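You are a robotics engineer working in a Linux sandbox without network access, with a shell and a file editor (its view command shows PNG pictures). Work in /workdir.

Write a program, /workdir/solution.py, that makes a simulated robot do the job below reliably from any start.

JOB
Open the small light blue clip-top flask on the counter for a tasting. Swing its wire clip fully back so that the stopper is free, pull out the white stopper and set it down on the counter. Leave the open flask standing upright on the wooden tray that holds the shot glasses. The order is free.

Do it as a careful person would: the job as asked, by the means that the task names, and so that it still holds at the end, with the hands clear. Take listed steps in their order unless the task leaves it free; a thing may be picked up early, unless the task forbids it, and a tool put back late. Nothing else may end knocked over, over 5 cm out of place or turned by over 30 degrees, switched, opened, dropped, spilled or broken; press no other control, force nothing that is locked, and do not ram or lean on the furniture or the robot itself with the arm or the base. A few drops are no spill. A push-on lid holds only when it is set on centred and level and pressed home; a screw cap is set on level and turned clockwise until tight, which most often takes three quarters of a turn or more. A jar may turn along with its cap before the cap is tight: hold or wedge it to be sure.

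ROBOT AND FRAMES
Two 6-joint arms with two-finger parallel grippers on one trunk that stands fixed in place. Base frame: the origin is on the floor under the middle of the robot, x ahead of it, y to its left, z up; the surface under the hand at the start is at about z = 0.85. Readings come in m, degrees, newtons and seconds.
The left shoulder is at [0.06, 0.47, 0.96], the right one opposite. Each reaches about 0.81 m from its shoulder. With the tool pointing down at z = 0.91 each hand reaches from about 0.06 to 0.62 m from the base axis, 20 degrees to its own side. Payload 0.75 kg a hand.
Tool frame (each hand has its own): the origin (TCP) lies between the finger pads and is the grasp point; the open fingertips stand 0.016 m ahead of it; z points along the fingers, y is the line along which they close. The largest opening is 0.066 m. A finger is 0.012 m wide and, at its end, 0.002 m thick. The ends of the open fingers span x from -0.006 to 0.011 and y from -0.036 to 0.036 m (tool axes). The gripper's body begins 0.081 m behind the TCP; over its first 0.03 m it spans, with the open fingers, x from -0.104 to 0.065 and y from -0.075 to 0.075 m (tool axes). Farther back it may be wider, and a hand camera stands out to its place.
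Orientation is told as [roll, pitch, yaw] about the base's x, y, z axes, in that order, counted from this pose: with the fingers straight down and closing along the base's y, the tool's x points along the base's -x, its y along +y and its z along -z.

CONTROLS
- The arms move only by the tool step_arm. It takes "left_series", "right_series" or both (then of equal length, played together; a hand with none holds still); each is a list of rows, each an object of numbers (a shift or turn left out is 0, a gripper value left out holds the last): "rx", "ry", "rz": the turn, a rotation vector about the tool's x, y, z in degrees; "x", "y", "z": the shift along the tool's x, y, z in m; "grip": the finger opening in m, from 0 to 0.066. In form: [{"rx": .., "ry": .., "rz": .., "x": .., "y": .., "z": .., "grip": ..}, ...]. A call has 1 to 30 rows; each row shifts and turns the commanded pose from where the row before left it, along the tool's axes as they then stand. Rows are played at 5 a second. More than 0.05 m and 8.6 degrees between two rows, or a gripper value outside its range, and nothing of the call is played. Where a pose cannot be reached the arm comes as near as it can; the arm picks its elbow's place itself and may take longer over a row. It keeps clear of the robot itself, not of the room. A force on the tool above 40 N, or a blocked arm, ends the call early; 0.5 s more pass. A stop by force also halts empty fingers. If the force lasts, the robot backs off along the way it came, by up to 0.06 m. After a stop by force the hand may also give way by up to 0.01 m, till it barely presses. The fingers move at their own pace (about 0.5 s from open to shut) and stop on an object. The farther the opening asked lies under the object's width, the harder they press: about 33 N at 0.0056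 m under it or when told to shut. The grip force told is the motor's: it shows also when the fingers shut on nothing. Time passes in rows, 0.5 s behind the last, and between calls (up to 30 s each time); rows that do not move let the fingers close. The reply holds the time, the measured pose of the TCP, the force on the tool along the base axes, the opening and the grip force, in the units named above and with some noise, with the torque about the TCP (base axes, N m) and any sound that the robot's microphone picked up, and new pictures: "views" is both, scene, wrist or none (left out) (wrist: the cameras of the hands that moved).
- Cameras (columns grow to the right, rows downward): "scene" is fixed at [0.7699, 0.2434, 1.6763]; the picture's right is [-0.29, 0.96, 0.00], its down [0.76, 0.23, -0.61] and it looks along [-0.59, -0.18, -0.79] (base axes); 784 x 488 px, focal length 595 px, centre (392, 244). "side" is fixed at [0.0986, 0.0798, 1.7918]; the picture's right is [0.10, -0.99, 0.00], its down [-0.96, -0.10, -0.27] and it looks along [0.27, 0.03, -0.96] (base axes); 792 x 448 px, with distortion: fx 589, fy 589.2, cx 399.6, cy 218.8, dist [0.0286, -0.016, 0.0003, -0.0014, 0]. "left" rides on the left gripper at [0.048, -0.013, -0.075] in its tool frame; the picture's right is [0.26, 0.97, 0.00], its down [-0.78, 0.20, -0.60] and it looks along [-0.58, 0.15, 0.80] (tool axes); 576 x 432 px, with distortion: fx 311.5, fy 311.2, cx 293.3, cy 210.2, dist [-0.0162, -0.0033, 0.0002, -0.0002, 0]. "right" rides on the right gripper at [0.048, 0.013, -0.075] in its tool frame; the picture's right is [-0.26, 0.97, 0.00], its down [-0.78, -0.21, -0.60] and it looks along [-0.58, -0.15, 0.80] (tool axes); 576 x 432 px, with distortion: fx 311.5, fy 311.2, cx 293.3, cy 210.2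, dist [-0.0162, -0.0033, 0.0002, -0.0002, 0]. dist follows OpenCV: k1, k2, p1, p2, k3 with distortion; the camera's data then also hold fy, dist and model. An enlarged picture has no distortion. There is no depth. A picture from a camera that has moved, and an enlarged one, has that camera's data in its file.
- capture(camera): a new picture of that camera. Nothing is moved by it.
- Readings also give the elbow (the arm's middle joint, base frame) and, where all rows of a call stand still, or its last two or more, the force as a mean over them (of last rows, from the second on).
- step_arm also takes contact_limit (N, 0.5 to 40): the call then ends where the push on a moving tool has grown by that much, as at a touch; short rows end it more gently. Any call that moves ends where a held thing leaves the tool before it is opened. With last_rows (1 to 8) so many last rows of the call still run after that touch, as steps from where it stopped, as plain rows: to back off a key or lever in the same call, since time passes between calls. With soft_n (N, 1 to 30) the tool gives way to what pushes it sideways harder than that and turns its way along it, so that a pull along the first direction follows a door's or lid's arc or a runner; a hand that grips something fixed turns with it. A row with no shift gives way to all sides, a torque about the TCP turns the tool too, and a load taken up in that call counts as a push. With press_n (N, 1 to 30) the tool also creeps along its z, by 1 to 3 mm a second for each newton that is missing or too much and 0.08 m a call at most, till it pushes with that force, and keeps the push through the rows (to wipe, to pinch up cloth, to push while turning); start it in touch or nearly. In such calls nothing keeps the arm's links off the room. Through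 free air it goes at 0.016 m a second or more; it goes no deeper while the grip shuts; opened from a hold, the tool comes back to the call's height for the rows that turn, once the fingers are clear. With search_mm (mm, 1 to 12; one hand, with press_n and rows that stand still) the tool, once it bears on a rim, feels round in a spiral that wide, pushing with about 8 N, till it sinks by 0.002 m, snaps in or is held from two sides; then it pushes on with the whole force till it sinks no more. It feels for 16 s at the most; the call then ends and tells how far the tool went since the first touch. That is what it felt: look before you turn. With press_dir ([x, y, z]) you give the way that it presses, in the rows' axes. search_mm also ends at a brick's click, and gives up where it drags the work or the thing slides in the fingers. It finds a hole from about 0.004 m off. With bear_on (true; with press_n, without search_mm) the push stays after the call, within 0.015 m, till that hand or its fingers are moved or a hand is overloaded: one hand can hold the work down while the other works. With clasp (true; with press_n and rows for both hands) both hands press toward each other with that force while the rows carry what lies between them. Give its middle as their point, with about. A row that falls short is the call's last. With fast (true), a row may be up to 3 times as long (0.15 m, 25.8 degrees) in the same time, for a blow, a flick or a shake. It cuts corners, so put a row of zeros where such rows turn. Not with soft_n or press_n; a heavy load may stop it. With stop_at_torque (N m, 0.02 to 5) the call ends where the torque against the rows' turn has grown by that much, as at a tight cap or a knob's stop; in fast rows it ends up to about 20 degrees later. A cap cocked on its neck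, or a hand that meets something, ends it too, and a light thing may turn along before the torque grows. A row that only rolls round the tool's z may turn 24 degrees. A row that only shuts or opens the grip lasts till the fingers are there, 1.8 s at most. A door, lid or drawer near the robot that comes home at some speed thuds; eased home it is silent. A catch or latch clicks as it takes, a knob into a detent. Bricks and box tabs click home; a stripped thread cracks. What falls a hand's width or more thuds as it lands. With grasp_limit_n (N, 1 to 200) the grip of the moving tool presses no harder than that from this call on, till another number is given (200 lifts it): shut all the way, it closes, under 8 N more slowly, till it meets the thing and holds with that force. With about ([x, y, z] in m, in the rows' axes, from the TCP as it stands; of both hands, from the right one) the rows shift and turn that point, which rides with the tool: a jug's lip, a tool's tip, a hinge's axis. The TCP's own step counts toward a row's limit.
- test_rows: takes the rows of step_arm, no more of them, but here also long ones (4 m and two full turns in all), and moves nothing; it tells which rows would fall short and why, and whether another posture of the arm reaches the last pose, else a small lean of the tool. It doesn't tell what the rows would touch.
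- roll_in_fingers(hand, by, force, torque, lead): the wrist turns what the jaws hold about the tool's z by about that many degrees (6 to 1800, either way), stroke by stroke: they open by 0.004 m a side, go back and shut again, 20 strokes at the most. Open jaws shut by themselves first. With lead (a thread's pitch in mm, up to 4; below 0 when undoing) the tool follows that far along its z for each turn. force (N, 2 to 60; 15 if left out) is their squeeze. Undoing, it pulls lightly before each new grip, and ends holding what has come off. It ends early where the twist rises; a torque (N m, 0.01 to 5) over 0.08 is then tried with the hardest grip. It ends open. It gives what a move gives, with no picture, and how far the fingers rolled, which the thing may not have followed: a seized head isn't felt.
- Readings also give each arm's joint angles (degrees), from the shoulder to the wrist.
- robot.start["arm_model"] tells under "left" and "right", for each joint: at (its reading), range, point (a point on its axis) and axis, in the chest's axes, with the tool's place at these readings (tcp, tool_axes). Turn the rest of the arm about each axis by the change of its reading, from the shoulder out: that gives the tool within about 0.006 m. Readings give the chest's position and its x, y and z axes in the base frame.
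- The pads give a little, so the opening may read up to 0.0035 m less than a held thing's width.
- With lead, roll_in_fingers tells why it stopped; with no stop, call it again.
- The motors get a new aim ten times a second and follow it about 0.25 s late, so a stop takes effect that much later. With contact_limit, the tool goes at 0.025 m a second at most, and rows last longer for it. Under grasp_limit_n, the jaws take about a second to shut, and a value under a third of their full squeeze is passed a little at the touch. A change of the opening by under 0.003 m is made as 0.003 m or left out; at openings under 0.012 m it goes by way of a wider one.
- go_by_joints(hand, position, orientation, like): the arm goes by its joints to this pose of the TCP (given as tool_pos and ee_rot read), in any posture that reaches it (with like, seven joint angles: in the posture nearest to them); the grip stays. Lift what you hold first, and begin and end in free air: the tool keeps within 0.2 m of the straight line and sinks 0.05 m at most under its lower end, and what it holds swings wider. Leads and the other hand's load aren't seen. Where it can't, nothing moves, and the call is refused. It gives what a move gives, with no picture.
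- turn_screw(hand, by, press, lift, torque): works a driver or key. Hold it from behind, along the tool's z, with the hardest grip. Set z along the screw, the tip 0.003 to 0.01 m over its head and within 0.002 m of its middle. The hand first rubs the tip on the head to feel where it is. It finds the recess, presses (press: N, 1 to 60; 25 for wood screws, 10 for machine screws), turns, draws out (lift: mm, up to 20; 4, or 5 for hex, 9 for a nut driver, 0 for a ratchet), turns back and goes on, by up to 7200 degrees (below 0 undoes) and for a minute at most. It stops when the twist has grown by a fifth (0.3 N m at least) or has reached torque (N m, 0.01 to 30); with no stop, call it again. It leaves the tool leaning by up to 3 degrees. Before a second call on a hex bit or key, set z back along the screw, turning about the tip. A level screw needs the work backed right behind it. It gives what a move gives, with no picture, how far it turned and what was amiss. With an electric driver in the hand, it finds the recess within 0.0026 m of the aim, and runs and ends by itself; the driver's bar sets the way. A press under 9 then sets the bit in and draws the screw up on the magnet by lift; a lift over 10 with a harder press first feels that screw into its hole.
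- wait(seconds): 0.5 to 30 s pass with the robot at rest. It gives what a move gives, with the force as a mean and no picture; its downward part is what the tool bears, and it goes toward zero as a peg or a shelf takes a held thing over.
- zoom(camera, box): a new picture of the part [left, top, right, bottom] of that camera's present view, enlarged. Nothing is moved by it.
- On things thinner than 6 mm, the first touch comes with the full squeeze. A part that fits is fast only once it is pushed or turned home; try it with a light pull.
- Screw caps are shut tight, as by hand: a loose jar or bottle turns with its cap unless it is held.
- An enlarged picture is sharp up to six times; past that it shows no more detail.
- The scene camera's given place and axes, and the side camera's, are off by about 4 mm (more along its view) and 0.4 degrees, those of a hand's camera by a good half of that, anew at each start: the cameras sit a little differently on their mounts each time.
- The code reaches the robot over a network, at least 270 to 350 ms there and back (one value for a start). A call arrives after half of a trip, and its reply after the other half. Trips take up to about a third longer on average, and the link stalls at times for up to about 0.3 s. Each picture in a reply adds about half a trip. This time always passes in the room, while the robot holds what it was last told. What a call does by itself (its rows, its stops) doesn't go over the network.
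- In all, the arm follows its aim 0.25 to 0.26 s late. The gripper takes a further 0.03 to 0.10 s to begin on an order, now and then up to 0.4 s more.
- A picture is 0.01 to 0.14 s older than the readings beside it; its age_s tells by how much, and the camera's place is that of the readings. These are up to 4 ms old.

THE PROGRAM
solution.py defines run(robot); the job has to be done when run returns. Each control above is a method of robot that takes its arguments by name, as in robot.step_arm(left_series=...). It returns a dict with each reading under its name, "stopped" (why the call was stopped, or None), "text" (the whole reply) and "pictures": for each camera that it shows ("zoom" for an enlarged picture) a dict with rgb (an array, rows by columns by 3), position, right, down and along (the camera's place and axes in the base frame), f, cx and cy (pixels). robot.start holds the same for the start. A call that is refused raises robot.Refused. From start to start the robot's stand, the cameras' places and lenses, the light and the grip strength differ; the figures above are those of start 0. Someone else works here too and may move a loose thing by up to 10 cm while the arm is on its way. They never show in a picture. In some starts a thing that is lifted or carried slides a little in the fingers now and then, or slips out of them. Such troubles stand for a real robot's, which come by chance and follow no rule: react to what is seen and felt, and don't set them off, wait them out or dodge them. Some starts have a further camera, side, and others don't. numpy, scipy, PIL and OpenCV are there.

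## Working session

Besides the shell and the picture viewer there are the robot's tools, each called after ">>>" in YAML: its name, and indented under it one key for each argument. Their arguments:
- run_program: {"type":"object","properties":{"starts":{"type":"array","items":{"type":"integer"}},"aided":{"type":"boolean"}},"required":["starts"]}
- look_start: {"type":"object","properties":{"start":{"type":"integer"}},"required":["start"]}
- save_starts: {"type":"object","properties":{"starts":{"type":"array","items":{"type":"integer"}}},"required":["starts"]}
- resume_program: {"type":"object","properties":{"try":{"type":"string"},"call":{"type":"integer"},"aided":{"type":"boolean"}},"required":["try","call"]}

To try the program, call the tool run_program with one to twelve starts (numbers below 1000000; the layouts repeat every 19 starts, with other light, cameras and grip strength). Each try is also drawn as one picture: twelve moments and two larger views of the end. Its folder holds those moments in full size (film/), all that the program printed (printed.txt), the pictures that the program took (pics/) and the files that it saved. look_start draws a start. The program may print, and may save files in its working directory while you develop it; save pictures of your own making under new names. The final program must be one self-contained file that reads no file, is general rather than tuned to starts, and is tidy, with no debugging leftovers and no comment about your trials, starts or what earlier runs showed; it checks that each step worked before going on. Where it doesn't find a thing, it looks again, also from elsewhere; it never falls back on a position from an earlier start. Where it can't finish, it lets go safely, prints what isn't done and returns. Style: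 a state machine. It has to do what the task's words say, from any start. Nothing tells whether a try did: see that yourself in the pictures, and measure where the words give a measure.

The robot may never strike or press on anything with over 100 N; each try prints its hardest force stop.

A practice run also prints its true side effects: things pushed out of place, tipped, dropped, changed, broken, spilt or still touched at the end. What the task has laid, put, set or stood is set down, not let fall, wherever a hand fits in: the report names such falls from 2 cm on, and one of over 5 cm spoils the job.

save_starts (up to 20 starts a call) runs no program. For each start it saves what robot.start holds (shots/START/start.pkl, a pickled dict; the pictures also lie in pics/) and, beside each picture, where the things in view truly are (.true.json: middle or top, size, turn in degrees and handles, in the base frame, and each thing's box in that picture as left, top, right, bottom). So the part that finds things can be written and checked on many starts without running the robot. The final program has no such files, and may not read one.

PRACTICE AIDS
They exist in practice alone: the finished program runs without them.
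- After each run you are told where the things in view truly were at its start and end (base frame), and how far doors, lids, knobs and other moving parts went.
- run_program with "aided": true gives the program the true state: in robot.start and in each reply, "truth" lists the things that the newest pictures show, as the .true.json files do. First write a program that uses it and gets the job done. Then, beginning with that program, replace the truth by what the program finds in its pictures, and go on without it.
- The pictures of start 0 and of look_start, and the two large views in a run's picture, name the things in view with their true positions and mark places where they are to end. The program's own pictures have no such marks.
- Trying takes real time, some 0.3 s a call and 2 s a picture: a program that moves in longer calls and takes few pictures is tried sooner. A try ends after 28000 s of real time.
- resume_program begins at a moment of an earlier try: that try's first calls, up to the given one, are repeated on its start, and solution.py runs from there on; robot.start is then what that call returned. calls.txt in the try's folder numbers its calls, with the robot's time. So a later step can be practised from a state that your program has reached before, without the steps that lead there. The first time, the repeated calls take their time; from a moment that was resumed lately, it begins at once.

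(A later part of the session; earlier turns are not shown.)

>>> resume_program:
  try: "058_start47"
  call: 70
  aided: true

```text
start 47: the program ran to its end; ended at 729 s after 330 calls; force stops 0; side effects: flask blue tipped; flask blue was dropped, not set down; picture: runs/059_start47/film.png
truly, at the start (base frame, m): wire clip middle [0.49, -0.01, 0.988], turned to 0.0 degrees (shut 0.0, open 85.0); blue clip top flask middle [0.486, -0.01, 0.92], turned -90.0 degrees; wooden tray middle [0.53, 0.25, 0.881], turned -90.0 degrees; bottle stopper middle [0.49, -0.01, 0.991], turned -90.0 degrees; shot glass middle [0.49, 0.36, 0.889], turned -90.0 degrees; kitchen scale tare button middle [0.604, -0.755, 0.869], slid to -0.0 (shut 0.0, open 0.002); ceramic tasting cup middle [0.63, -0.55, 0.879], turned -90.0 degrees; shot glass middle [0.59, 0.36, 0.889], turned -90.0 degrees; funnel middle [0.63, -0.91, 0.912], turned -60.0 degrees; kitchen scale middle [0.69, -0.7, 0.859], turned -90.0 degrees
truly, at the end (base frame, m): wire clip middle [0.472, -0.331, 0.884], turned to 57.7 degrees (shut 0.0, open 85.0); blue clip top flask middle [0.426, -0.298, 0.867], turned -127.0 degrees; wooden tray middle [0.532, 0.253, 0.881], turned -90.0 degrees; bottle stopper middle [0.484, -0.341, 0.864], turned -127.0 degrees; shot glass middle [0.491, 0.363, 0.889], turned -90.0 degrees; shot glass middle [0.591, 0.364, 0.889], turned -90.0 degrees; certificate card middle [0.63, -0.31, 0.85], its own corners [[0.599, -0.243, 0.85], [0.586, -0.369, 0.85], [0.661, -0.377, 0.85], [0.674, -0.251, 0.85]], 100% lying open
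truly, parts that move: wire clip turns from 0 (shut) to 85 (open) degrees: 0 at the start, 0 to 85 on the way, 57.7 at the end; kitchen scale tare button slides from 0 (shut) to 2 (open) mm: -0 at the start, -0 to -0 on the way, -0 at the end; top base unit drawer slides from 0 (shut) to 475 (open) mm: 0 at the start, 0 to 0 on the way, 0 at the end; second base unit drawer slides from 0 (shut) to 475 (open) mm: 0 at the start, 0 to 0 on the way, 0 at the end; third base unit drawer slides from 0 (shut) to 475 (open) mm: 0 at the start, 0 to 0 on the way, 0 at the end
Not finished (stopped in row 7 (left hand): the held thing left the tool; the commanded pose is now the measured one): the stopper is not out; the stopper is not seen on the counter; the open flask is not left standing on the tray
```

View /workdir/runs/058_start22/film.png

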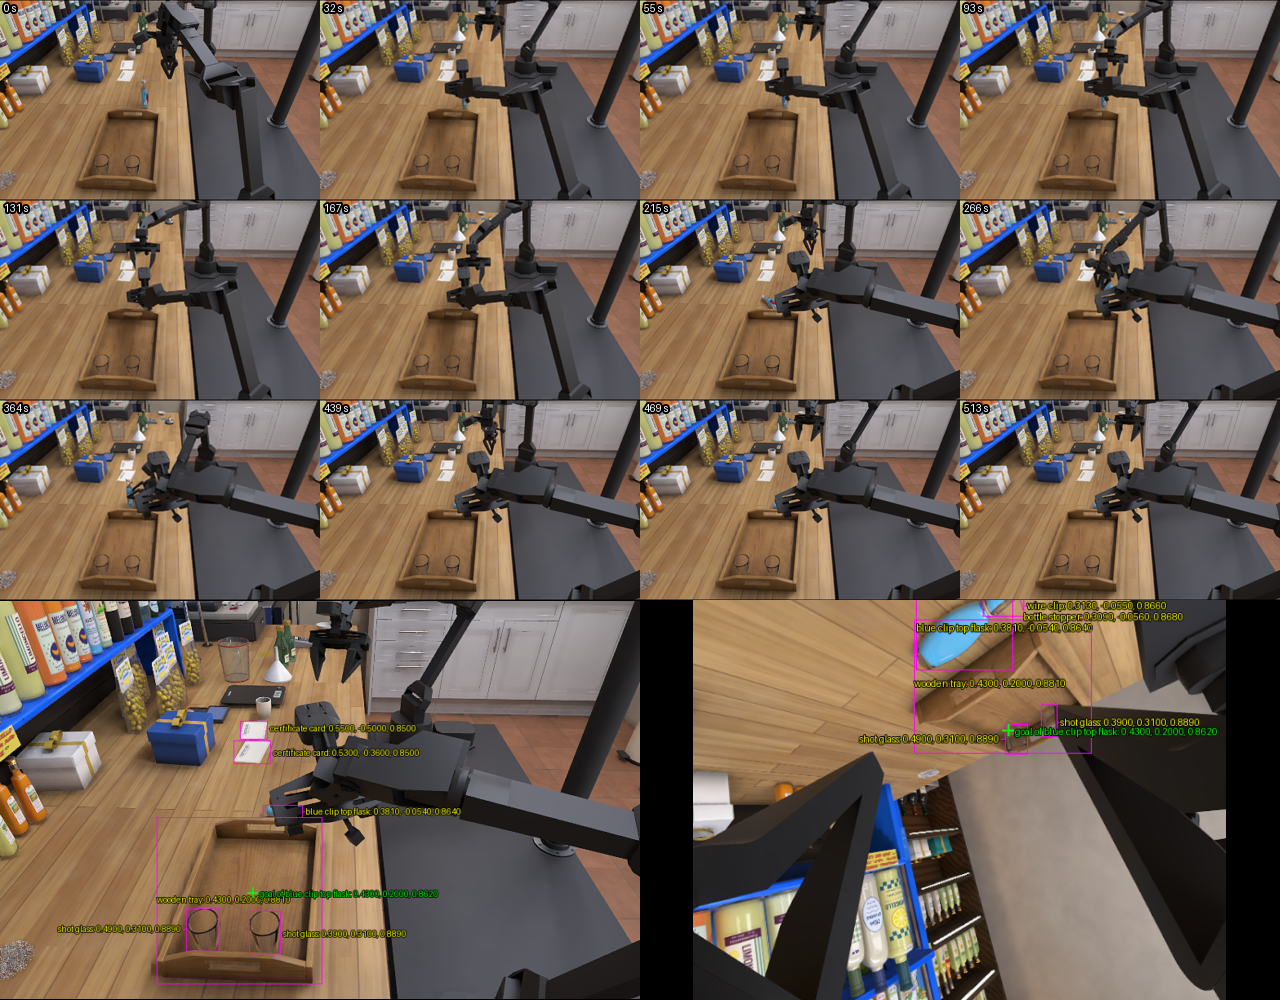

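```bash
cd /workdir && sh states.sh 059 && cat states.sh seg.sh && wc -l src/*.py && ls
```

```text
059_start47: survey 0;stand_up 4;draw_nearer 4;survey 28;stand_up 32;draw_nearer 32;survey 56;stand_up 60;draw_nearer 60;survey 120;stand_up 124;survey 175;approach 179;hold_neck 188;present 198;release_catch 203;hold_body 233;swing_clip 252;carry 277;TROUBLE carry stopped in row 7 (left hand): the held thing left the tool; the commanded pose is now ;recover 282;survey 288;stand_up 292;draw_nearer 292;
for d in runs/$1_start*; do echo -n "${d#runs/}: "; grep -E "^STATE|TROUBLE|MISHAP|NO SIDE|None" $d/log.txt | cut -c1-100 | tr '\n' ';' | sed 's/STATE //g; s/ call / /g'; echo; done
# seg.sh run_start a b : log between calls, compact
awk -v a=$2 -v b=$3 '/^[0-9]+ t/{n=$1} /^  look/{n=$2} n>=a && n<=b' runs/$1/log.txt | sed -E 's/^([0-9]+) t[0-9]+ /\1 /; s/ g0\.[0-9]//g' | cut -c1-${4:-160}
  116 src/a_head.py
  318 src/b_fit.py
  172 src/c_find.py
  269 src/d_arm.py
  691 src/e_job.py
 1566 total
calls.sh
cl.py
dbg.py
e.py
e1.py
e10.py
e11.py
e12.py
e13.py
e14.py
e15.py
e16.py
e17.py
e18.py
e19.py
e2.py
e20.py
e21.py
e22.py
e23.py
e24.py
e25.py
e3.py
e4.py
e5.py
e6.py
e7.py
e8.py
e9.py
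ed.py
lg.sh
lib0.py
lint.py
mk.sh
mkres.py
mont.py
old
pics
runs
seg.sh
sh.py
shots
sm.py
solution.py
src
src_v1
src_v2
src_v3
src_v4
src_v5
src_v6
src_v7
src_v8
st.sh
start0
states.sh
t1.py
t10.py
t11.py
t12.py
t13.py
t14.py
t15.py
t16.py
t17.py
t18.py
t19.py
t2.py
t20.py
t21.py
t22.py
t23.py
t24.py
t25.py
t26.py
t3.py
t30.py
t31.py
t32.py
t33.py
t34.py
t35.py
t36.py
t37.py
t38.py
t39.py
t4.py
t40.py
t41.py
t42.py
t43.py
t44.py
t45.py
t46.py
t5.py
t50.py
t51.py
t52.py
t53.py
t54.py
t55.py
t56.py
t57.py
t6.py
t7.py
t8.py
t9.py
tmp
util.py
x_blind.py
x_drop.py
x_log.py
x_look.py
x_res.py
x_spy.py
x_tail.py
xa.py
```

```bash
cd /workdir && cat src/a_head.py src/e_job.py | head -520
```

```text
"""Opens the clip-top flask, leaves it standing on the tray and lays its stopper on the counter.

The left hand is the holder, the right hand the opener. The holder takes the flask by the neck while
the opener pushes the clip off its catch, then by the body while the opener swings the clip back.
The holder carries the flask to the tray, still stoppered so that it cannot spill, and steadies it
there while the opener pulls the stopper. The arms' readings are too far off to be shared, so each
hand keeps its own estimate of the flask and works by its own camera.
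"""
from collections import Counter
from contextlib import suppress
from dataclasses import dataclass, replace
from enum import Enum

import cv2
import numpy as np
from scipy.ndimage import gaussian_filter1d
from scipy.spatial.transform import Rotation

MM = 0.001
UP = np.array([0.0, 0.0, 1.0])
TOOL_DOWN = np.diag([-1.0, 1.0, -1.0])
COUNTER_Z = 0.85


# ---------------------------------------------------------------- geometry

def turn(vector):
    """Rotation matrix of a rotation vector given in degrees."""
    return Rotation.from_rotvec(vector, degrees=True).as_matrix()


def turn_of(matrix):
    """Rotation vector, in degrees, of a rotation matrix."""
    return Rotation.from_matrix(matrix).as_rotvec(degrees=True)


def norm(vector):
    return float(np.linalg.norm(vector))


def wrap(angle):
    return (angle + 180.0) % 360.0 - 180.0


def heading_of(vector):
    return float(np.degrees(np.arctan2(vector[1], vector[0])))


def level(heading):
    """Horizontal unit vector with this heading."""
    return np.array([np.cos(np.radians(heading)), np.sin(np.radians(heading)), 0.0])


def aim(heading, dip):
    """Tool axes with the fingers along a heading, dipped below the horizontal, closing level."""
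    return turn(heading * UP) @ turn([0.0, dip - 90.0, 0.0]) @ TOOL_DOWN


def righting(axis):
    """The least turn that makes this axis vertical."""
    normal = np.cross(axis, UP)
    return turn(normal / max(norm(normal), 1e-9) * np.degrees(np.arctan2(norm(normal), axis[2])))


@dataclass(frozen=True)
class Pose:
    """A rigid placement: origin p and axes R."""
    p: np.ndarray
    R: np.ndarray

    def __call__(self, points):
        return np.asarray(points, float) @ self.R.T + self.p

    def __matmul__(self, other):
        return Pose(self(other.p), self.R @ other.R)

    def inverse(self):
        return Pose(-self.p @ self.R, self.R.T)

    def shifted(self, shift):
        return Pose(self.p + shift, self.R)

    def turned(self, rotation, about):
        return Pose(about + rotation @ (self.p - about), rotation @ self.R)

    def backed(self, distance):
        """The pose drawn back along its own z."""
        return self.shifted(-distance * self.R[:, 2])

    def toward(self, other, share):
        return Pose(self.p + share * (other.p - self.p),
                    self.R @ turn(share * turn_of(self.R.T @ other.R)))

    @property
    def heading(self):
        return heading_of(self.R[:, 0])

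    @property
    def tilt(self):
        return float(np.degrees(np.arccos(np.clip(self.R[2, 2], -1.0, 1.0))))


def upright(x, y, z, heading):
    return Pose(np.array([x, y, z], float), turn(heading * UP))


def rolled_toward(pose, way):
    """The pose turned about its z so that its x points most nearly this way."""
    return pose @ upright(0.0, 0.0, 0.0, heading_of(way @ pose.R))


def raised(pose, z):
    """The pose, lifted to this level if it lies lower."""
    return pose.shifted(max(z - pose.p[2], 0.0) * UP)


# ---------------------------------------------------------------- the job

@dataclass(frozen=True)
class Stance:
    """A tool's place at the flask, in mm, with y counted toward the arm's own side, and its aim in degrees.

    skews bound the angle between the tool's heading and the arm's, so that neither wrist nor elbow goes straight.
    """
    x: float
    y: float
    z: float
    dip: float
    twist: float = 0.0
    skews: tuple = (0.0, 180.0)

    def at(self, arm, back=0.0, flask=None):
        """The pose for this arm, drawn back from the flask's axis by a distance; x is up at a fallen flask."""
        frame = flask or arm.flask.pose
        if frame.tilt > FALLEN_TILT:
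            frame = rolled_toward(frame, UP)
        side = np.sign(frame.inverse()(arm.chain.shoulder)[1])
        heading = -side * (90.0 + self.twist)
        skew = wrap(frame.heading + heading - heading_of(frame.p - arm.chain.shoulder))
        allowed = np.clip(abs(skew), *self.skews)
        if allowed != abs(skew):
            frame = frame @ upright(0.0, 0.0, 0.0, np.copysign(allowed, skew - self.twist) - skew)
        return frame @ Pose(MM * np.array([self.x, side * self.y, self.z]) - back * level(heading),
                            aim(heading, self.dip))

    def aimed(self, arm, axes, back=0.0):
        """The pose for this arm, turned about the part that it works on until the tool has these axes."""
        pose, anchor = self.at(arm), arm.flask.pose(min(self.z * MM, STOPPER_Z) * UP)
        return pose.turned(axes @ pose.R.T, anchor).shifted(-back * level(heading_of(axes[:, 2])))


AT_NECK = Stance(-2.0, -16.0, 116.0, dip=28.0, twist=8.0, skews=(17.0, 55.0))
AT_BODY = Stance(1.0, 9.0, 93.5, dip=28.0, twist=8.0, skews=(17.0, 55.0))
OVER_CATCH = Stance(24.5, 11.0, 174.0, dip=45.0)
AT_STOPPER = Stance(0.0, 5.0, 153.5, dip=45.0)
OVERLOOK = Stance(0.0, 35.0, 178.0, dip=45.0)
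OVER_FALLEN = Stance(16.0, 0.0, 72.0, dip=18.0, twist=90.0)
FINGERTIP = np.array([0.008, 0.0, 0.016])
WRIST = np.array([0.0, 0.0, -0.2])
BELLY = 0.058 * UP
BODY_OPENING = 0.0285
CATCH_OPENING = 0.058
STOPPER_OPENING = RAKE_OPENING = 0.04
FALLEN_TILT = 30.0
CLIP_FREE = 10.0
CLIP_BACK = 81.0
TRAVEL_Z = 1.07
CARRY_LIFT = TRAY_HEIGHT + 0.022
LOW_LIFT = 0.035
ROCKING_TIME = 2.0
PICK_REACH, WORK_REACH, PULL_REACH = 0.41, 0.66, 0.72
# Uncertainties of an estimate of the flask, in the terms of varied().
UNSURE = np.array([12.0, 12.0, 12.0, 4.0, 4.0, 3.0, 2.0])
JOSTLED = np.array([5.0, 5.0, 4.0, 3.0, 3.0, 5.0, 5.0])
IN_HAND = np.array([4.0, 4.0, 4.0, 3.0, 3.0, 1.0, 1.0])
NEAR = np.array([3.0, 3.0, 3.0, 2.0, 2.0, 2.0, 2.0])
STEADY = np.array([3.0, 3.0, 3.0, 0.7, 0.7, 1.0, 2.0])


class State(Enum):
    """The steps of the job; each value names the method that does it and returns the next state."""
    SURVEY = "survey"
    APPROACH = "approach"
    HOLD_NECK = "hold_neck"
    PRESENT = "present"
    RELEASE_CATCH = "release_catch"
    HOLD_BODY = "hold_body"
    SWING_CLIP = "swing_clip"
    CARRY = "carry"
    STEADY_FLASK = "steady_flask"
    PULL_STOPPER = "pull_stopper"
    LAY_STOPPER = "lay_stopper"
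    LEAVE_FLASK = "leave_flask"
    RECOVER = "recover"
    STAND_UP = "stand_up"
    DRAW_NEARER = "draw_nearer"
    TURN_ON_TRAY = "turn_on_tray"
    SEEK_STOPPER = "seek_stopper"
    DONE = "done"


class Job:
    MOST_VISITS = 10

    def __init__(self, robot):
        self.failures = (Trouble, robot.Refused, cv2.error, np.linalg.LinAlgError)
        self.rig = Rig(robot)
        self.holder, self.opener = self.arms = tuple(self.rig.arms.values())
        self.views, self.surveyed, self.misses = {}, [], []
        self.tray = self.stopper_spot = None
        self.standing = self.held = None
        self.body_grip = AT_BODY
        self.clip = 0.0
        self.stopper_out = self.stopper_laid = self.flask_left = self.pick_failed = False

    def run(self):
        state, visits, reason = State.SURVEY, Counter(), "a step had no effect"
        while state is not State.DONE and visits[state] < self.MOST_VISITS:
            visits[state] += 1
            try:
                state = getattr(self, state.value)()
            except self.failures as failure:
                state, reason = State.RECOVER, failure
        if state is not State.DONE:
            self.give_up()
        parts = {"the clip is not swung back": self.clip_back, "the stopper is not out": self.stopper_out,
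                 "the stopper is not seen on the counter": self.stopper_laid,
                 "the open flask is not left standing on the tray": self.flask_left}
        if not all(parts.values()):
            print(f"Not finished ({reason}):", "; ".join(part for part, done in parts.items() if not done))

    def give_up(self):
        for arm in (self.opener, self.holder):
            try:
                self.clear(arm)
            except self.failures as failure:
                print(f"The {arm.side} hand could not be drawn back: {failure}")

    # ------------------------------------------------------------ the usual states

    def survey(self):
        """Finds the tray and the flask."""
        tray = None
        for views in self.vantages():
            tray = tray or find_tray(views.values(), self.tray)
            if tray:
                self.tray = tray
                self.holder.flask = flask = self.spot_flask(views)
                if flask:
                    return State.APPROACH if flask.pose.tilt < FALLEN_TILT else State.STAND_UP
        raise Trouble(f"the {'flask' if tray else 'tray'} is not to be seen")

    def approach(self):
        """Brings the holder up to the flask, and makes sure that the flask has not been moved meanwhile."""
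        holder = self.holder
        self.travel(holder, AT_NECK.at(holder, back=0.1))
        again = self.spot_flask(self.overview())
        if again and norm(again.top - holder.flask.top) > 0.02:
            holder.flask = again
            return State.APPROACH if again.pose.tilt < FALLEN_TILT else State.RECOVER
        flask = self.look(holder, UNSURE, reach=0.06)
        holder.flask = facing(flask, charm_way(self.rig.view(holder.side), flask.pose) + 0.2 * flask.pose.R[:, 0])
        holder.move(AT_NECK.at(holder, back=0.05))
        self.look(holder, NEAR, clip=True)
        return State.HOLD_NECK if self.clip < CLIP_FREE else State.HOLD_BODY

    def hold_neck(self):
        self.take_flask(AT_NECK)
        return State.PRESENT

    def present(self):
        """Brings the opener over the held flask; first moves the flask if it stands badly for what is left to do."""
        opener = self.opener
        opener.flask = Flask(self.sighted())
        axes = OVERLOOK.at(opener).R
        if not self.suits_both(opener.flask.pose):
            axes = self.easy_axes() if self.clip > 50.0 else None
        if axes is None:
            self.bring_to_middle()
            opener.flask = Flask(self.sighted())
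            axes = OVERLOOK.at(opener).R
        opener.grip(CATCH_OPENING)
        self.travel(opener, OVERLOOK.aimed(opener, axes, back=0.06))
        self.look(opener, UNSURE, reach=0.08)
        return State.RELEASE_CATCH if self.clip < CLIP_FREE else State.SWING_CLIP

    def release_catch(self):
        """Sets a fingertip on the stopper behind the clip's bar, and pushes harder until the bar gives way."""
        holder, opener = self.arms
        opener.move(OVER_CATCH.at(opener, back=0.03))
        self.look(opener, NEAR)
        self.home_in(opener, OVER_CATCH)
        if not opener.touch_down(0.014):
            raise Trouble("the fingertip missed the stopper")
        forward = opener.flask.pose.R[:, 0]
        # Along an arm its joints' friction bears most of the load, so less of that part is commanded.
        push, brace = (forward - 0.6 * (forward @ arm.outward) * arm.outward for arm in (opener, holder))
        self.strain([(force * push - (2.0 + 0.1 * force) * UP, -force * brace - 3.0 * UP)
                     for force in np.arange(6.0, 37.0, 2.5)], 0.015 * forward)
        opener.move(opener.pose.shifted(0.015 * UP - 0.003 * forward),
                    OVERLOOK.at(opener, back=0.02).shifted(0.01 * UP))
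        self.straighten()
        self.look(opener, JOSTLED, reach=0.04, clip=True)
        return State.HOLD_NECK if self.clip < CLIP_FREE else State.HOLD_BODY

    def hold_body(self):
        """Takes the flask under the clip's pivot, which leaves the clip its whole way."""
        presented = self.holder.holding
        self.take_body()
        if presented:
            return State.SWING_CLIP
        return self.after_clip() if self.clip_back else State.PRESENT

    def swing_clip(self):
        """Leads the clip round to its stop with one finger, which starts just clear of the stopper's rim."""
        opener = self.opener
        opener.grip(STOPPER_OPENING)
        axes = OVERLOOK.at(opener).R if self.clip < 50.0 else opener.goal.R
        opener.move(OVERLOOK.aimed(opener, axes))
        frame = self.look(opener, JOSTLED, reach=0.04, clip=True).pose
        if self.clip < CLIP_FREE:
            raise Trouble("the clip is on its catch")
        before = self.clip
        finger = axes @ FINGERTIP - 0.5 * STOPPER_OPENING * np.sign(axes[:, 1] @ frame.R[:, 0]) * axes[:, 1]
        side = np.sign(frame.inverse()(opener.chain.shoulder)[1])
        angles = np.linspace(min(self.clip, 65.0) - 13.0, CLIP_OPEN + 10.0, 9)
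        tips = clip_point(angles, np.interp(angles, (0.0, 25.0, 45.0), (0.0305, 0.033, 0.03)),
                          side * np.interp(angles, (22.0, 50.0), (1.1, 0.2)))
        path = [Pose(tip - finger, axes) for tip in frame(tips)]
        opener.move(path[0].shifted(0.006 * UP), within=0.002)
        if self.clip < 28.0 and opener.touch_down(0.01, LIGHT_TOUCH):
            rise = opener.pose.p[2] + 0.002 - path[0].p[2]
            path = [pose.shifted(rise * share * UP) for pose, share in zip(path, np.linspace(1.0, 0.0, len(path)))]
        if opener.feel(*path):
            opener.touch_down(0.014, LIGHT_TOUCH)
        opener.move(opener.pose.backed(0.012).shifted(0.018 * UP), OVERLOOK.aimed(opener, axes))
        self.look(opener, NEAR, clip=True)
        if self.clip > CLIP_BACK:
            return self.after_clip()
        if self.clip > before + 5.0 or self.clip < 50.0:
            return State.SWING_CLIP
        self.body_grip = replace(AT_BODY, z=max(self.body_grip.z - 2.0, AT_BODY.z - 4.0))
        return State.HOLD_BODY

    def carry(self):
        """Stands the flask on the tray, as near to its middle as the opener's reach allows."""
        self.park(self.opener)
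        foot = self.sighted().p
        self.lift_flask(CARRY_LIFT)
        for _ in range(3):
            before = self.tray
            toward = self.opener.chain.shoulder - before.p
            spot = before.p + np.clip(norm(toward) - PULL_REACH, 0.04, 0.11) * level(heading_of(toward))
            goal = self.carried(foot, spot)
            self.move_flask(goal.shifted(CARRY_LIFT * UP))
            self.tray = find_tray(self.overview().values(), before) or before
            if norm(self.tray.p - before.p) < 0.015:
                break
        self.set_down(goal.shifted(TRAY_FLOOR * UP))
        if beyond_tray(self.tray, self.sighted().p) > -0.015:
            raise Trouble("the flask has missed the tray")
        return State.STEADY_FLASK

    def steady_flask(self):
        """Lets the flask settle, sees whether the clip has stayed back, and takes a new grip."""
        self.take_body(clip=True)
        return self.after_clip() if self.clip_back else State.PRESENT

    def pull_stopper(self):
        """Grips the stopper's head and pulls against the holder, harder and harder, until it comes up."""
        opener = self.opener
        opener.flask = Flask(self.sighted())
        axes = self.easy_axes()
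        if axes is None:
            self.bring_to_middle()
            return State.PULL_STOPPER
        opener.grip(STOPPER_OPENING)
        self.travel(opener, AT_STOPPER.aimed(opener, axes, back=0.06).backed(0.02))
        self.look(opener, UNSURE, reach=0.06)
        opener.move(AT_STOPPER.aimed(opener, axes, back=0.02).backed(0.015))
        self.look(opener, JOSTLED, clip=True)
        if not self.clip_back:
            return State.SWING_CLIP
        self.home_in(opener, AT_STOPPER)
        if not opener.grasp():
            raise Trouble("the fingers missed the stopper")
        if not self.strain([(force * UP, -0.9 * force * UP) for force in np.arange(8.0, 54.0, 3.0)], 0.012 * UP):
            raise Trouble("the stopper does not come out")
        if not opener.holding:
            raise Trouble("the fingers slid off the stopper")
        self.stopper_out = True
        return State.LAY_STOPPER

    def lay_stopper(self):
        """Sets the stopper down on a bare place of the counter, and sees whether it is there."""
        opener = self.opener
        spot = self.bare_spot(np.linalg.norm(COUNTER - self.holder.flask.pose.p - [0.0, 0.02, 0.0], axis=2) > 0.14)
        self.stopper_spot = spot + 0.01 * UP
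        dip = np.clip(np.degrees(np.arcsin(-opener.pose.R[2, 2])), 38.0, 45.0)
        over = Pose(spot + 0.05 * UP, aim(1.3 * heading_of(spot - opener.chain.shoulder), dip))
        high = max(opener.pose.p[2] + 0.01, COUNTER_Z + 0.19)
        opener.move(raised(opener.pose, high), raised(over, high - 0.04), over)
        if not (opener.holding and opener.touch_down(0.06)):
            raise Trouble("the stopper has not been set down")
        opener.let_go(slack=0.02)
        self.park(opener)
        self.stopper_laid = find_stopper(self.overview().values(), self.stopper_spot, 0.08) is not None
        return self.after_clip()

    def leave_flask(self):
        """Lets the flask go, and sees whether it has stayed upright with its clip back."""
        holder = self.holder
        self.park(self.opener)
        holder.let_go()
        holder.move(holder.pose.shifted(-0.022 * level(heading_of(holder.pose.R[:, 2]))), speed=0.04)
        if (self.standing.inverse() @ self.look(holder, JOSTLED, clip=True).pose).tilt > 12.0:
            raise Trouble("the flask has not stayed upright")
        if not self.clip_back:
            raise Trouble("the clip has not stayed back")
        self.park(holder)
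        self.flask_left = True
        return State.DONE if self.stopper_laid else State.SEEK_STOPPER

    def after_clip(self):
        """The next state while the flask is held with its clip back."""
        if not self.on_tray:
            return State.CARRY
        return State.LEAVE_FLASK if self.stopper_out else State.PULL_STOPPER

    # ------------------------------------------------------------ the states after a mishap

    def recover(self):
        """Goes on with a stopper that is in hand; else clears the hands, so that all can be looked at afresh."""
        self.rig.relax(*self.arms)
        if self.stopper_out and not self.stopper_laid and self.opener.holding:
            return State.LAY_STOPPER
        self.clear(self.opener)
        self.clear(self.holder)
        return State.DONE if self.flask_left else State.SURVEY

    def stand_up(self):
        """Takes the fallen flask from above, turns it upright and stands it between the arms."""
        self.opener.flask = self.holder.flask
        choice = self.easiest([(arm, OVER_FALLEN.at(arm).backed(0.05)) for arm in self.arms])
        if self.on_tray and (self.pick_failed or not choice):
            return State.TURN_ON_TRAY
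        if not choice:
            return State.DRAW_NEARER
        arm = choice[0]
        held = self.pick_fallen(arm, OVER_FALLEN)
        goal = upright(*self.middle(), 160.0 if arm is self.holder else 180.0) @ rolled_toward(held, WRIST).inverse()
        arm.go(goal.shifted(0.13 * UP), roll_first=True)
        arm.move(goal.shifted(LOW_LIFT * UP))
        arm.move(arm.pose.turned(righting(self.sighted_axis(arm.pose @ held)), arm.pose.p))
        if not arm.touch_down(0.07):
            raise Trouble("the flask met nothing to stand on")
        self.rig.relax(arm)
        for opening in (arm.opening + 0.008, WIDE_OPEN):
            arm.grip(opening)
            self.rig.robot.wait(seconds=ROCKING_TIME)
        # The flask narrows upward, so rising first frees a finger that still lies on it.
        arm.move(arm.pose.shifted(0.025 * UP), speed=0.03)
        self.park(arm)
        return State.SURVEY

    def draw_nearer(self):
        """Sets the opener's fingertips down behind a flask that lies too far out, and rakes it in."""
        opener = self.opener
        belly = opener.flask.pose(BELLY)
        outward = heading_of(belly - opener.chain.shoulder)
        axes = self.rake_axes(belly, outward)
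        ahead = level(heading_of(axes[:, 2]))
        opener.go(raised(Pose(belly, axes).backed(0.11), COUNTER_Z + 0.12))
        opener.move(Pose(self.look(opener, UNSURE, reach=0.06).pose(BELLY), axes).backed(0.07))
        behind = Pose(self.look(opener, JOSTLED).pose(BELLY) + 0.055 * ahead - axes @ FINGERTIP, axes)
        opener.grip(RAKE_OPENING)
        opener.move(behind.shifted(0.04 * UP), behind.shifted(0.01 * UP))
        opener.touch_down(0.035, LIGHT_TOUCH)
        opener.stay()
        spot = self.bare_spot(opener.chain.reach(COUNTER) < PICK_REACH, aside=-0.15) + 0.025 * level(outward)
        start, end = opener.goal, Pose(np.append(spot[:2], opener.goal.p[2]), aim(outward, 70.0))
        opener.feel(*(start.toward(end, share) for share in np.linspace(0.1, 1.0, 10)))
        opener.move(opener.pose.shifted(0.015 * level(outward) + 0.05 * UP))
        self.clear(opener)
        return State.SURVEY

    def turn_on_tray(self):
        """Lays a flask that has fallen on the tray down again so that the holder can stand it up."""
        holder = self.holder
        stances = [replace(OVER_FALLEN, z=55.0, dip=dip) for dip in (0.0, -12.0, -24.0, -36.0)]
        choice = self.easiest([(holder, stance.at(holder), stance) for stance in stances])
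        if not choice:
            raise Trouble("the fallen flask is out of reach")
        held = rolled_toward(self.pick_fallen(holder, choice[2]), WRIST)
        spot = self.tray.p + 0.05 * level(heading_of(self.opener.chain.shoulder - self.tray.p)) + 0.05 * UP
        bend = holder.chain.bend
        goal = max((upright(*spot, heading) @ LYING @ HALF_ROUND for heading in range(-180, 180, 30)),
                   key=lambda pose: min(bend(pose @ held.inverse()), bend(OVER_FALLEN.at(holder, flask=pose))))
        holder.go(goal.shifted(0.07 * UP - 0.03 * holder.outward) @ held.inverse())
        holder.move(goal @ held.inverse())
        self.clear(holder)
        return State.SURVEY

    def seek_stopper(self):
        """Looks again, more widely and from more places, for a stopper that was not seen at its spot."""
        for views in self.vantages():
            place = find_stopper(views.values(), self.stopper_spot, 0.2)
            if place is not None and beyond_tray(self.tray, place) > 0.01:
                self.stopper_laid = True
                return State.DONE
        raise Trouble("the stopper is lost")

    # ------------------------------------------------------------ looking

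    @property
    def parts(self):
        return (BODY,) if self.stopper_out else (BODY, STOPPER)

    @property
    def on_tray(self):
```

```bash
cd /workdir && cat src/a_head.py src/e_job.py | tail -n +521
```

```text
        return beyond_tray(self.tray, self.holder.flask.pose(BELLY)) < 0.0

    @property
    def clip_back(self):
        """Whether the clip was last seen at its stop; without the stopper to go by, its angle is less sure."""
        return self.clip > CLIP_BACK - 5.0 * self.stopper_out

    def overview(self):
        return {camera: self.rig.view(camera) for camera in self.rig.fixed}

    def vantages(self):
        """Yields the fixed cameras' pictures with the arms out of the way, then with a hand's from several places."""
        for arm in self.arms:
            self.park(arm)
        self.views = self.overview()
        self.surveyed += self.views.values()
        yield self.views
        for arm, y in ((self.opener, -0.15), (self.holder, 0.15), (self.holder, 0.3)):
            arm.move(Pose(np.array([0.28, y, 1.11]), TOOL_DOWN))
            yield {**self.overview(), arm.side: self.rig.view(arm.side)}
            self.park(arm)

    def spot_flask(self, views):
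        """The flask, standing or lying, as these cameras agree best on it; or None."""
        found = []
        for camera, view in views.items():
            standing, fallen = standing_map(view), fallen_map(view)
            if max(standing.max(), fallen.max()) > 0.25:
                close = self.rig.close_up(camera, view, best_cell(standing) + 0.07 * UP, 0.13)
                fits = (standing_fit(close, self.stood_at(best_cell(standing), 0.0)),
                        fallen_fit(close, Flask(upright(*best_cell(fallen), 0.0), self.clip, self.parts)))
                found += [(fit, charm_way(close, fit.pose)) for fit in fits if fit.seen]
        groups = [[entry for entry in found if norm(entry[0].top - fit.top) < 0.03] for fit, _ in found]
        if not groups:
            return None
        fits, ways = zip(*max(groups, key=lambda group: sum(self.credit(fit) for fit, _ in group)))
        return facing(best_of(fits), sum(ways))

    def credit(self, flask):
        """How far a fit is believed: less for each time that a hand's camera has looked there in vain."""
        return flask.score * 0.7 ** sum(norm(top - flask.top) < 0.03 for top in self.misses)

    def stood_at(self, place, heading):
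        """The flask as it would stand at this place, on the counter or on the tray."""
        floor = COUNTER_Z + TRAY_FLOOR * (beyond_tray(self.tray, place) < 0.0)
        return Flask(upright(*place[:2], floor, heading), self.clip, self.parts + (WIRE,))

    def close_ups(self, flask):
        return [self.rig.close_up(camera, view, flask.pose(0.08 * UP), 0.11) for camera, view in self.views.items()]

    def sighted(self):
        """Where the held flask stands by the fixed cameras, or else by the holder's own estimate."""
        guess = self.stood_at(self.holder.flask.top, self.holder.flask.pose.heading)
        fits = [standing_fit(view, guess, [guess.pose.heading]) for view in self.close_ups(guess)]
        tops = [fit.top for fit in fits if fit.seen] or [guess.top]
        return guess.pose.shifted((np.mean(tops, axis=0) - guess.top) * [1.0, 1.0, 0.0])

    def sighted_axis(self, pose):
        """The axis of a flask that is held about upright; each fixed camera tells only the lean across its view."""
        guess, axis = Flask(pose, self.clip, self.parts), pose.R[:, 2]
        for view in self.close_ups(guess):
            flask = rough_fit(view, guess, 1.5 * UNSURE, 0.04)
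            if flask.seen:
                across = level(heading_of(flask.top - view.camera.p) + 90.0)
                axis = axis + 0.8 * across * np.clip(across @ (flask.pose.R[:, 2] - axis), -0.1, 0.1)
        return axis

    def look(self, arm, spread, reach=0.02, clip=False):
        """Renews an arm's estimate of the flask with its camera; with clip, also the clip's angle."""
        wire_known = not (clip or arm.holding or arm.flask.pose.tilt > FALLEN_TILT)
        view = self.rig.view(arm.side)
        flask = rough_fit(view, Flask(arm.flask.pose, self.clip, self.parts + (WIRE,) * wire_known), spread, reach)
        views = [view, self.rig.close_up(arm.side, view, flask.pose([0.006, 0.0, 0.125]), 0.045)]
        flask = fit_flask(views, flask, spread, (1.5, 1.0, 0.7, 0.5, 0.4))
        if not flask.seen:
            self.misses.append(arm.flask.top)
            raise Trouble(f"the {arm.side} camera does not find the flask where it was")
        if clip:
            flask = fit_clip(views, flask)
            if flask.match[WIRE] < 0.22:
                raise Trouble(f"the {arm.side} camera does not make out the clip")
            self.clip = float(np.clip(flask.clip, 0.0, CLIP_OPEN))
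        arm.flask = flask
        return flask

    def look_in_hand(self):
        """Sees how the flask now sits in the holder's fingers."""
        holder = self.holder
        if not holder.holding:
            raise Trouble("the flask has left the fingers")
        holder.flask = replace(holder.flask, pose=holder.pose @ self.held)
        self.held = holder.pose.inverse() @ self.look(holder, IN_HAND).pose

    def middle(self):
        """A bare place where both hands can work on the flask."""
        return self.bare_spot(np.maximum(*(arm.chain.reach(COUNTER) for arm in self.arms)) < WORK_REACH)

    def bare_spot(self, allowed, aside=0.0):
        """A bare place of the counter between the arms, clear of the tray and no nearer to the edge than that."""
        wish = 0.5 * (self.holder.chain.shoulder + self.opener.chain.shoulder) + [0.35, aside - 0.05, 0.0]
        safe = (beyond_tray(self.tray, COUNTER) > 0.09) & (COUNTER[..., 0] > self.tray.p[0] - TRAY_HALF[0])
        return free_spot(self.surveyed, wish, allowed & safe)

    # ------------------------------------------------------------ moving the hands

    @staticmethod
    def easiest(choices):
        """Of (arm, pose, ...) choices the first that is easy to reach, else the least stretched; or None."""
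        bends = [min(arm.chain.bend(pose), EASY_BEND) for arm, pose, *_ in choices]
        return choices[int(np.argmax(bends))] if max(bends) > LEAST_BEND else None

    def easy_axes(self):
        """Tool axes with which the opener reaches the flask's top, as steep as can be; None if it does not."""
        opener = self.opener
        heading = heading_of(opener.flask.top - opener.chain.shoulder) + 13.0
        choice = self.easiest([(opener, AT_STOPPER.aimed(opener, aim(heading, dip))) for dip in range(45, 12, -8)])
        return choice[1].R if choice else None

    def rake_axes(self, belly, outward):
        """Tool axes with which the opener reaches behind the fallen flask: square to it, or else straight out."""
        opener = self.opener
        square = outward + wrap(4.0 * (heading_of(opener.flask.pose.R[:, 2]) - outward)) / 4.0
        for heading, beyond, dips in ((square, 0.06, (70, 60, 50, 40)), (outward, 0.048, (50, 40, 36))):
            choice = self.easiest([(opener, Pose(belly + beyond * level(heading), aim(heading, dip))) for dip in dips])
            if choice:
                return choice[1].R
        raise Trouble("the fallen flask is out of reach")

    @staticmethod
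    def travel(arm, goal):
        """Goes to a pose by a way that lies above all that stands on the counter."""
        arm.move(raised(arm.pose, TRAVEL_Z), raised(goal, TRAVEL_Z), goal)

    @staticmethod
    def park(arm):
        """Draws an empty hand back and up, and out of the other's way."""
        if arm.pose.p[2] < TRAVEL_Z:
            back = arm.pose.backed(0.06)
            try:
                arm.move(back, raised(back, TRAVEL_Z).shifted(-0.02 * arm.outward))
            except Trouble:
                arm.move(raised(arm.pose, TRAVEL_Z).shifted(-0.1 * arm.outward))
        inward = -np.sign(arm.chain.shoulder[1])
        place = np.append(arm.chain.shoulder[:2] + [0.24, 0.2 * inward], TRAVEL_Z + 0.04)
        arm.go(Pose(place, aim(70.0 * inward, 50.0)))

    def clear(self, arm):
        """Sets down what a hand holds, a lifted flask where it last stood, and parks the hand."""
        if arm.holding:
            if arm is self.holder and self.held:
                self.move_flask(raised(self.standing, (arm.pose @ self.held).p[2]))
            arm.touch_down(0.25)
            arm.let_go()
        else:
            arm.grip(WIDE_OPEN)
        if arm is self.holder:
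            self.held = None
        self.park(arm)

    def home_in(self, arm, stance):
        """Moves and looks in turn until the tool has its place at the flask."""
        for share in (1.0, 0.8, 0.6, 0.6):
            place = arm.pose.toward(stance.aimed(arm, arm.pose.R), share).p
            arm.move(Pose(place, arm.goal.R), speed=0.05, within=0.0015)
            self.look(arm, STEADY)
            miss = norm(stance.aimed(arm, arm.pose.R).p - arm.pose.p)
            if miss < 0.002:
                break
        if miss > 0.004:
            raise Trouble(f"the {arm.side} hand does not get to its place at the flask")

    def strain(self, loads, travel):
        """Puts pairs of forces on the opener and the holder in turn; tells whether they parted by that travel."""
        holder, opener = self.arms
        goal = opener.pose.p - holder.pose.p + travel
        holder.stay()
        opener.stay()
        with suppress(Trouble):
            for push, brace in loads:
                self.rig.play({opener: opener.bearing(push), holder: holder.bearing(brace)})
                if (opener.pose.p - holder.pose.p - goal) @ travel > 0.0:
                    break
        self.rig.relax(holder, opener)
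        return (opener.pose.p - holder.pose.p - goal + 0.2 * travel) @ travel > 0.0

    # ------------------------------------------------------------ moving the flask

    def take_flask(self, stance, clip=False):
        """Closes the holder on the flask, anew if it holds it, and presses the flask lightly on what it stands on."""
        holder = self.holder
        if holder.holding:
            holder.let_go()
            self.rig.robot.wait(seconds=ROCKING_TIME)
            self.look(holder, JOSTLED)
        holder.move(stance.at(holder, back=0.01))
        self.look(holder, NEAR, clip=clip)
        self.home_in(holder, stance)
        self.standing = holder.flask.pose
        self.held = holder.pose.inverse() @ self.standing
        if not (holder.grasp() and holder.touch_down(0.015, LIGHT_TOUCH)):
            raise Trouble("the fingers missed the flask")

    def take_body(self, clip=False):
        """Takes the flask by the body; higher up, if too wide an opening tells that a finger lies on the charm."""
        for _ in range(3):
            self.take_flask(self.body_grip, clip)
            if self.holder.opening < BODY_OPENING:
                break
            self.body_grip = replace(AT_BODY, z=min(self.body_grip.z + 1.0, AT_BODY.z + 3.0))

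    def pick_fallen(self, arm, stance):
        """Lifts the fallen flask by its narrow sides; gives its pose in the tool's frame."""
        self.pick_failed = True
        arm.go(raised(stance.at(arm).backed(0.1).shifted(-0.02 * arm.outward), COUNTER_Z + 0.13))
        self.look(arm, UNSURE, reach=0.06)
        arm.move(stance.at(arm).backed(0.045))
        self.look(arm, JOSTLED)
        if not arm.feel(*(stance.at(arm).backed(back) for back in np.linspace(0.036, 0.004, 5))):
            raise Trouble("something is in the way to the fallen flask")
        self.home_in(arm, stance)
        arm.touch_down(0.02, LIGHT_TOUCH)
        arm.move(arm.pose.shifted(0.002 * UP))
        held = arm.pose.inverse() @ arm.flask.pose
        if not arm.grasp():
            raise Trouble("the fingers missed the fallen flask")
        self.pick_failed = False
        arm.move(arm.pose.shifted(0.06 * UP), arm.pose.shifted(0.16 * UP - 0.07 * arm.outward))
        return held

    def move_flask(self, *poses):
        self.holder.move(*(pose @ self.held.inverse() for pose in poses), speed=0.06)

    def lift_flask(self, height):
        self.move_flask(self.standing.shifted(height * UP))
        self.look_in_hand()
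        self.move_flask(self.standing.shifted(height * UP))

    def carried(self, foot, spot):
        """The standing pose moved from foot to spot, and turned with the waist so that the wrist keeps its posture."""
        shoulder = self.holder.chain.shoulder
        swing = turn((heading_of(spot - shoulder) - heading_of(foot - shoulder)) * UP)
        return self.standing.turned(swing, foot).shifted(spot - foot)

    def set_down(self, goal):
        self.move_flask(goal.shifted(LOW_LIFT * UP))
        self.look_in_hand()
        self.move_flask(goal.shifted(0.015 * UP))
        self.land(0.045, FIRM_TOUCH)

    def straighten(self):
        """Stands the flask at its place again after a push has moved it and turned it in the fingers."""
        self.look_in_hand()
        lifted = self.standing.shifted(0.008 * UP)
        self.move_flask(Pose(np.append(self.holder.flask.pose.p[:2], lifted.p[2]), lifted.R), lifted)
        self.land(0.025, LIGHT_TOUCH)

    def land(self, depth, lag):
        """Lowers the held flask until it stands."""
        if not self.holder.touch_down(depth, lag):
            raise Trouble("the flask met nothing to stand on")
        self.standing = self.holder.pose @ self.held
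        self.holder.flask = replace(self.holder.flask, pose=self.standing)

    def suits_both(self, pose):
        """Whether the hands can work on the flask from opposite sides where it stands."""
        bends = [arm.chain.bend(stance.at(arm, flask=pose)) for arm, stance in zip(self.arms, (AT_BODY, AT_STOPPER))]
        return abs(pose.R[0, 0]) > 0.9 and beyond_tray(self.tray, pose.p) > 0.06 and min(bends) > EASY_BEND

    def bring_to_middle(self):
        """Stands the flask on a bare place between the arms, with its hinge pointing from one to the other."""
        self.park(self.opener)
        foot, spot = self.sighted().p, self.middle()
        square = turn(-0.5 * wrap(2.0 * self.standing.heading) * UP)
        goal = Pose(self.carried(foot, spot).p, square @ self.standing.R)
        simple = beyond_tray(self.tray, np.linspace(foot, spot)).min() > 0.05 and norm(turn_of(square)) < 20.0
        height = LOW_LIFT if simple else CARRY_LIFT
        self.lift_flask(height)
        self.move_flask(goal.shifted(height * UP))
        self.set_down(goal)
        if self.clip < CLIP_FREE:
            self.take_flask(AT_NECK)
        else:
            self.take_body()


def run(robot):
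    Job(robot).run()
```

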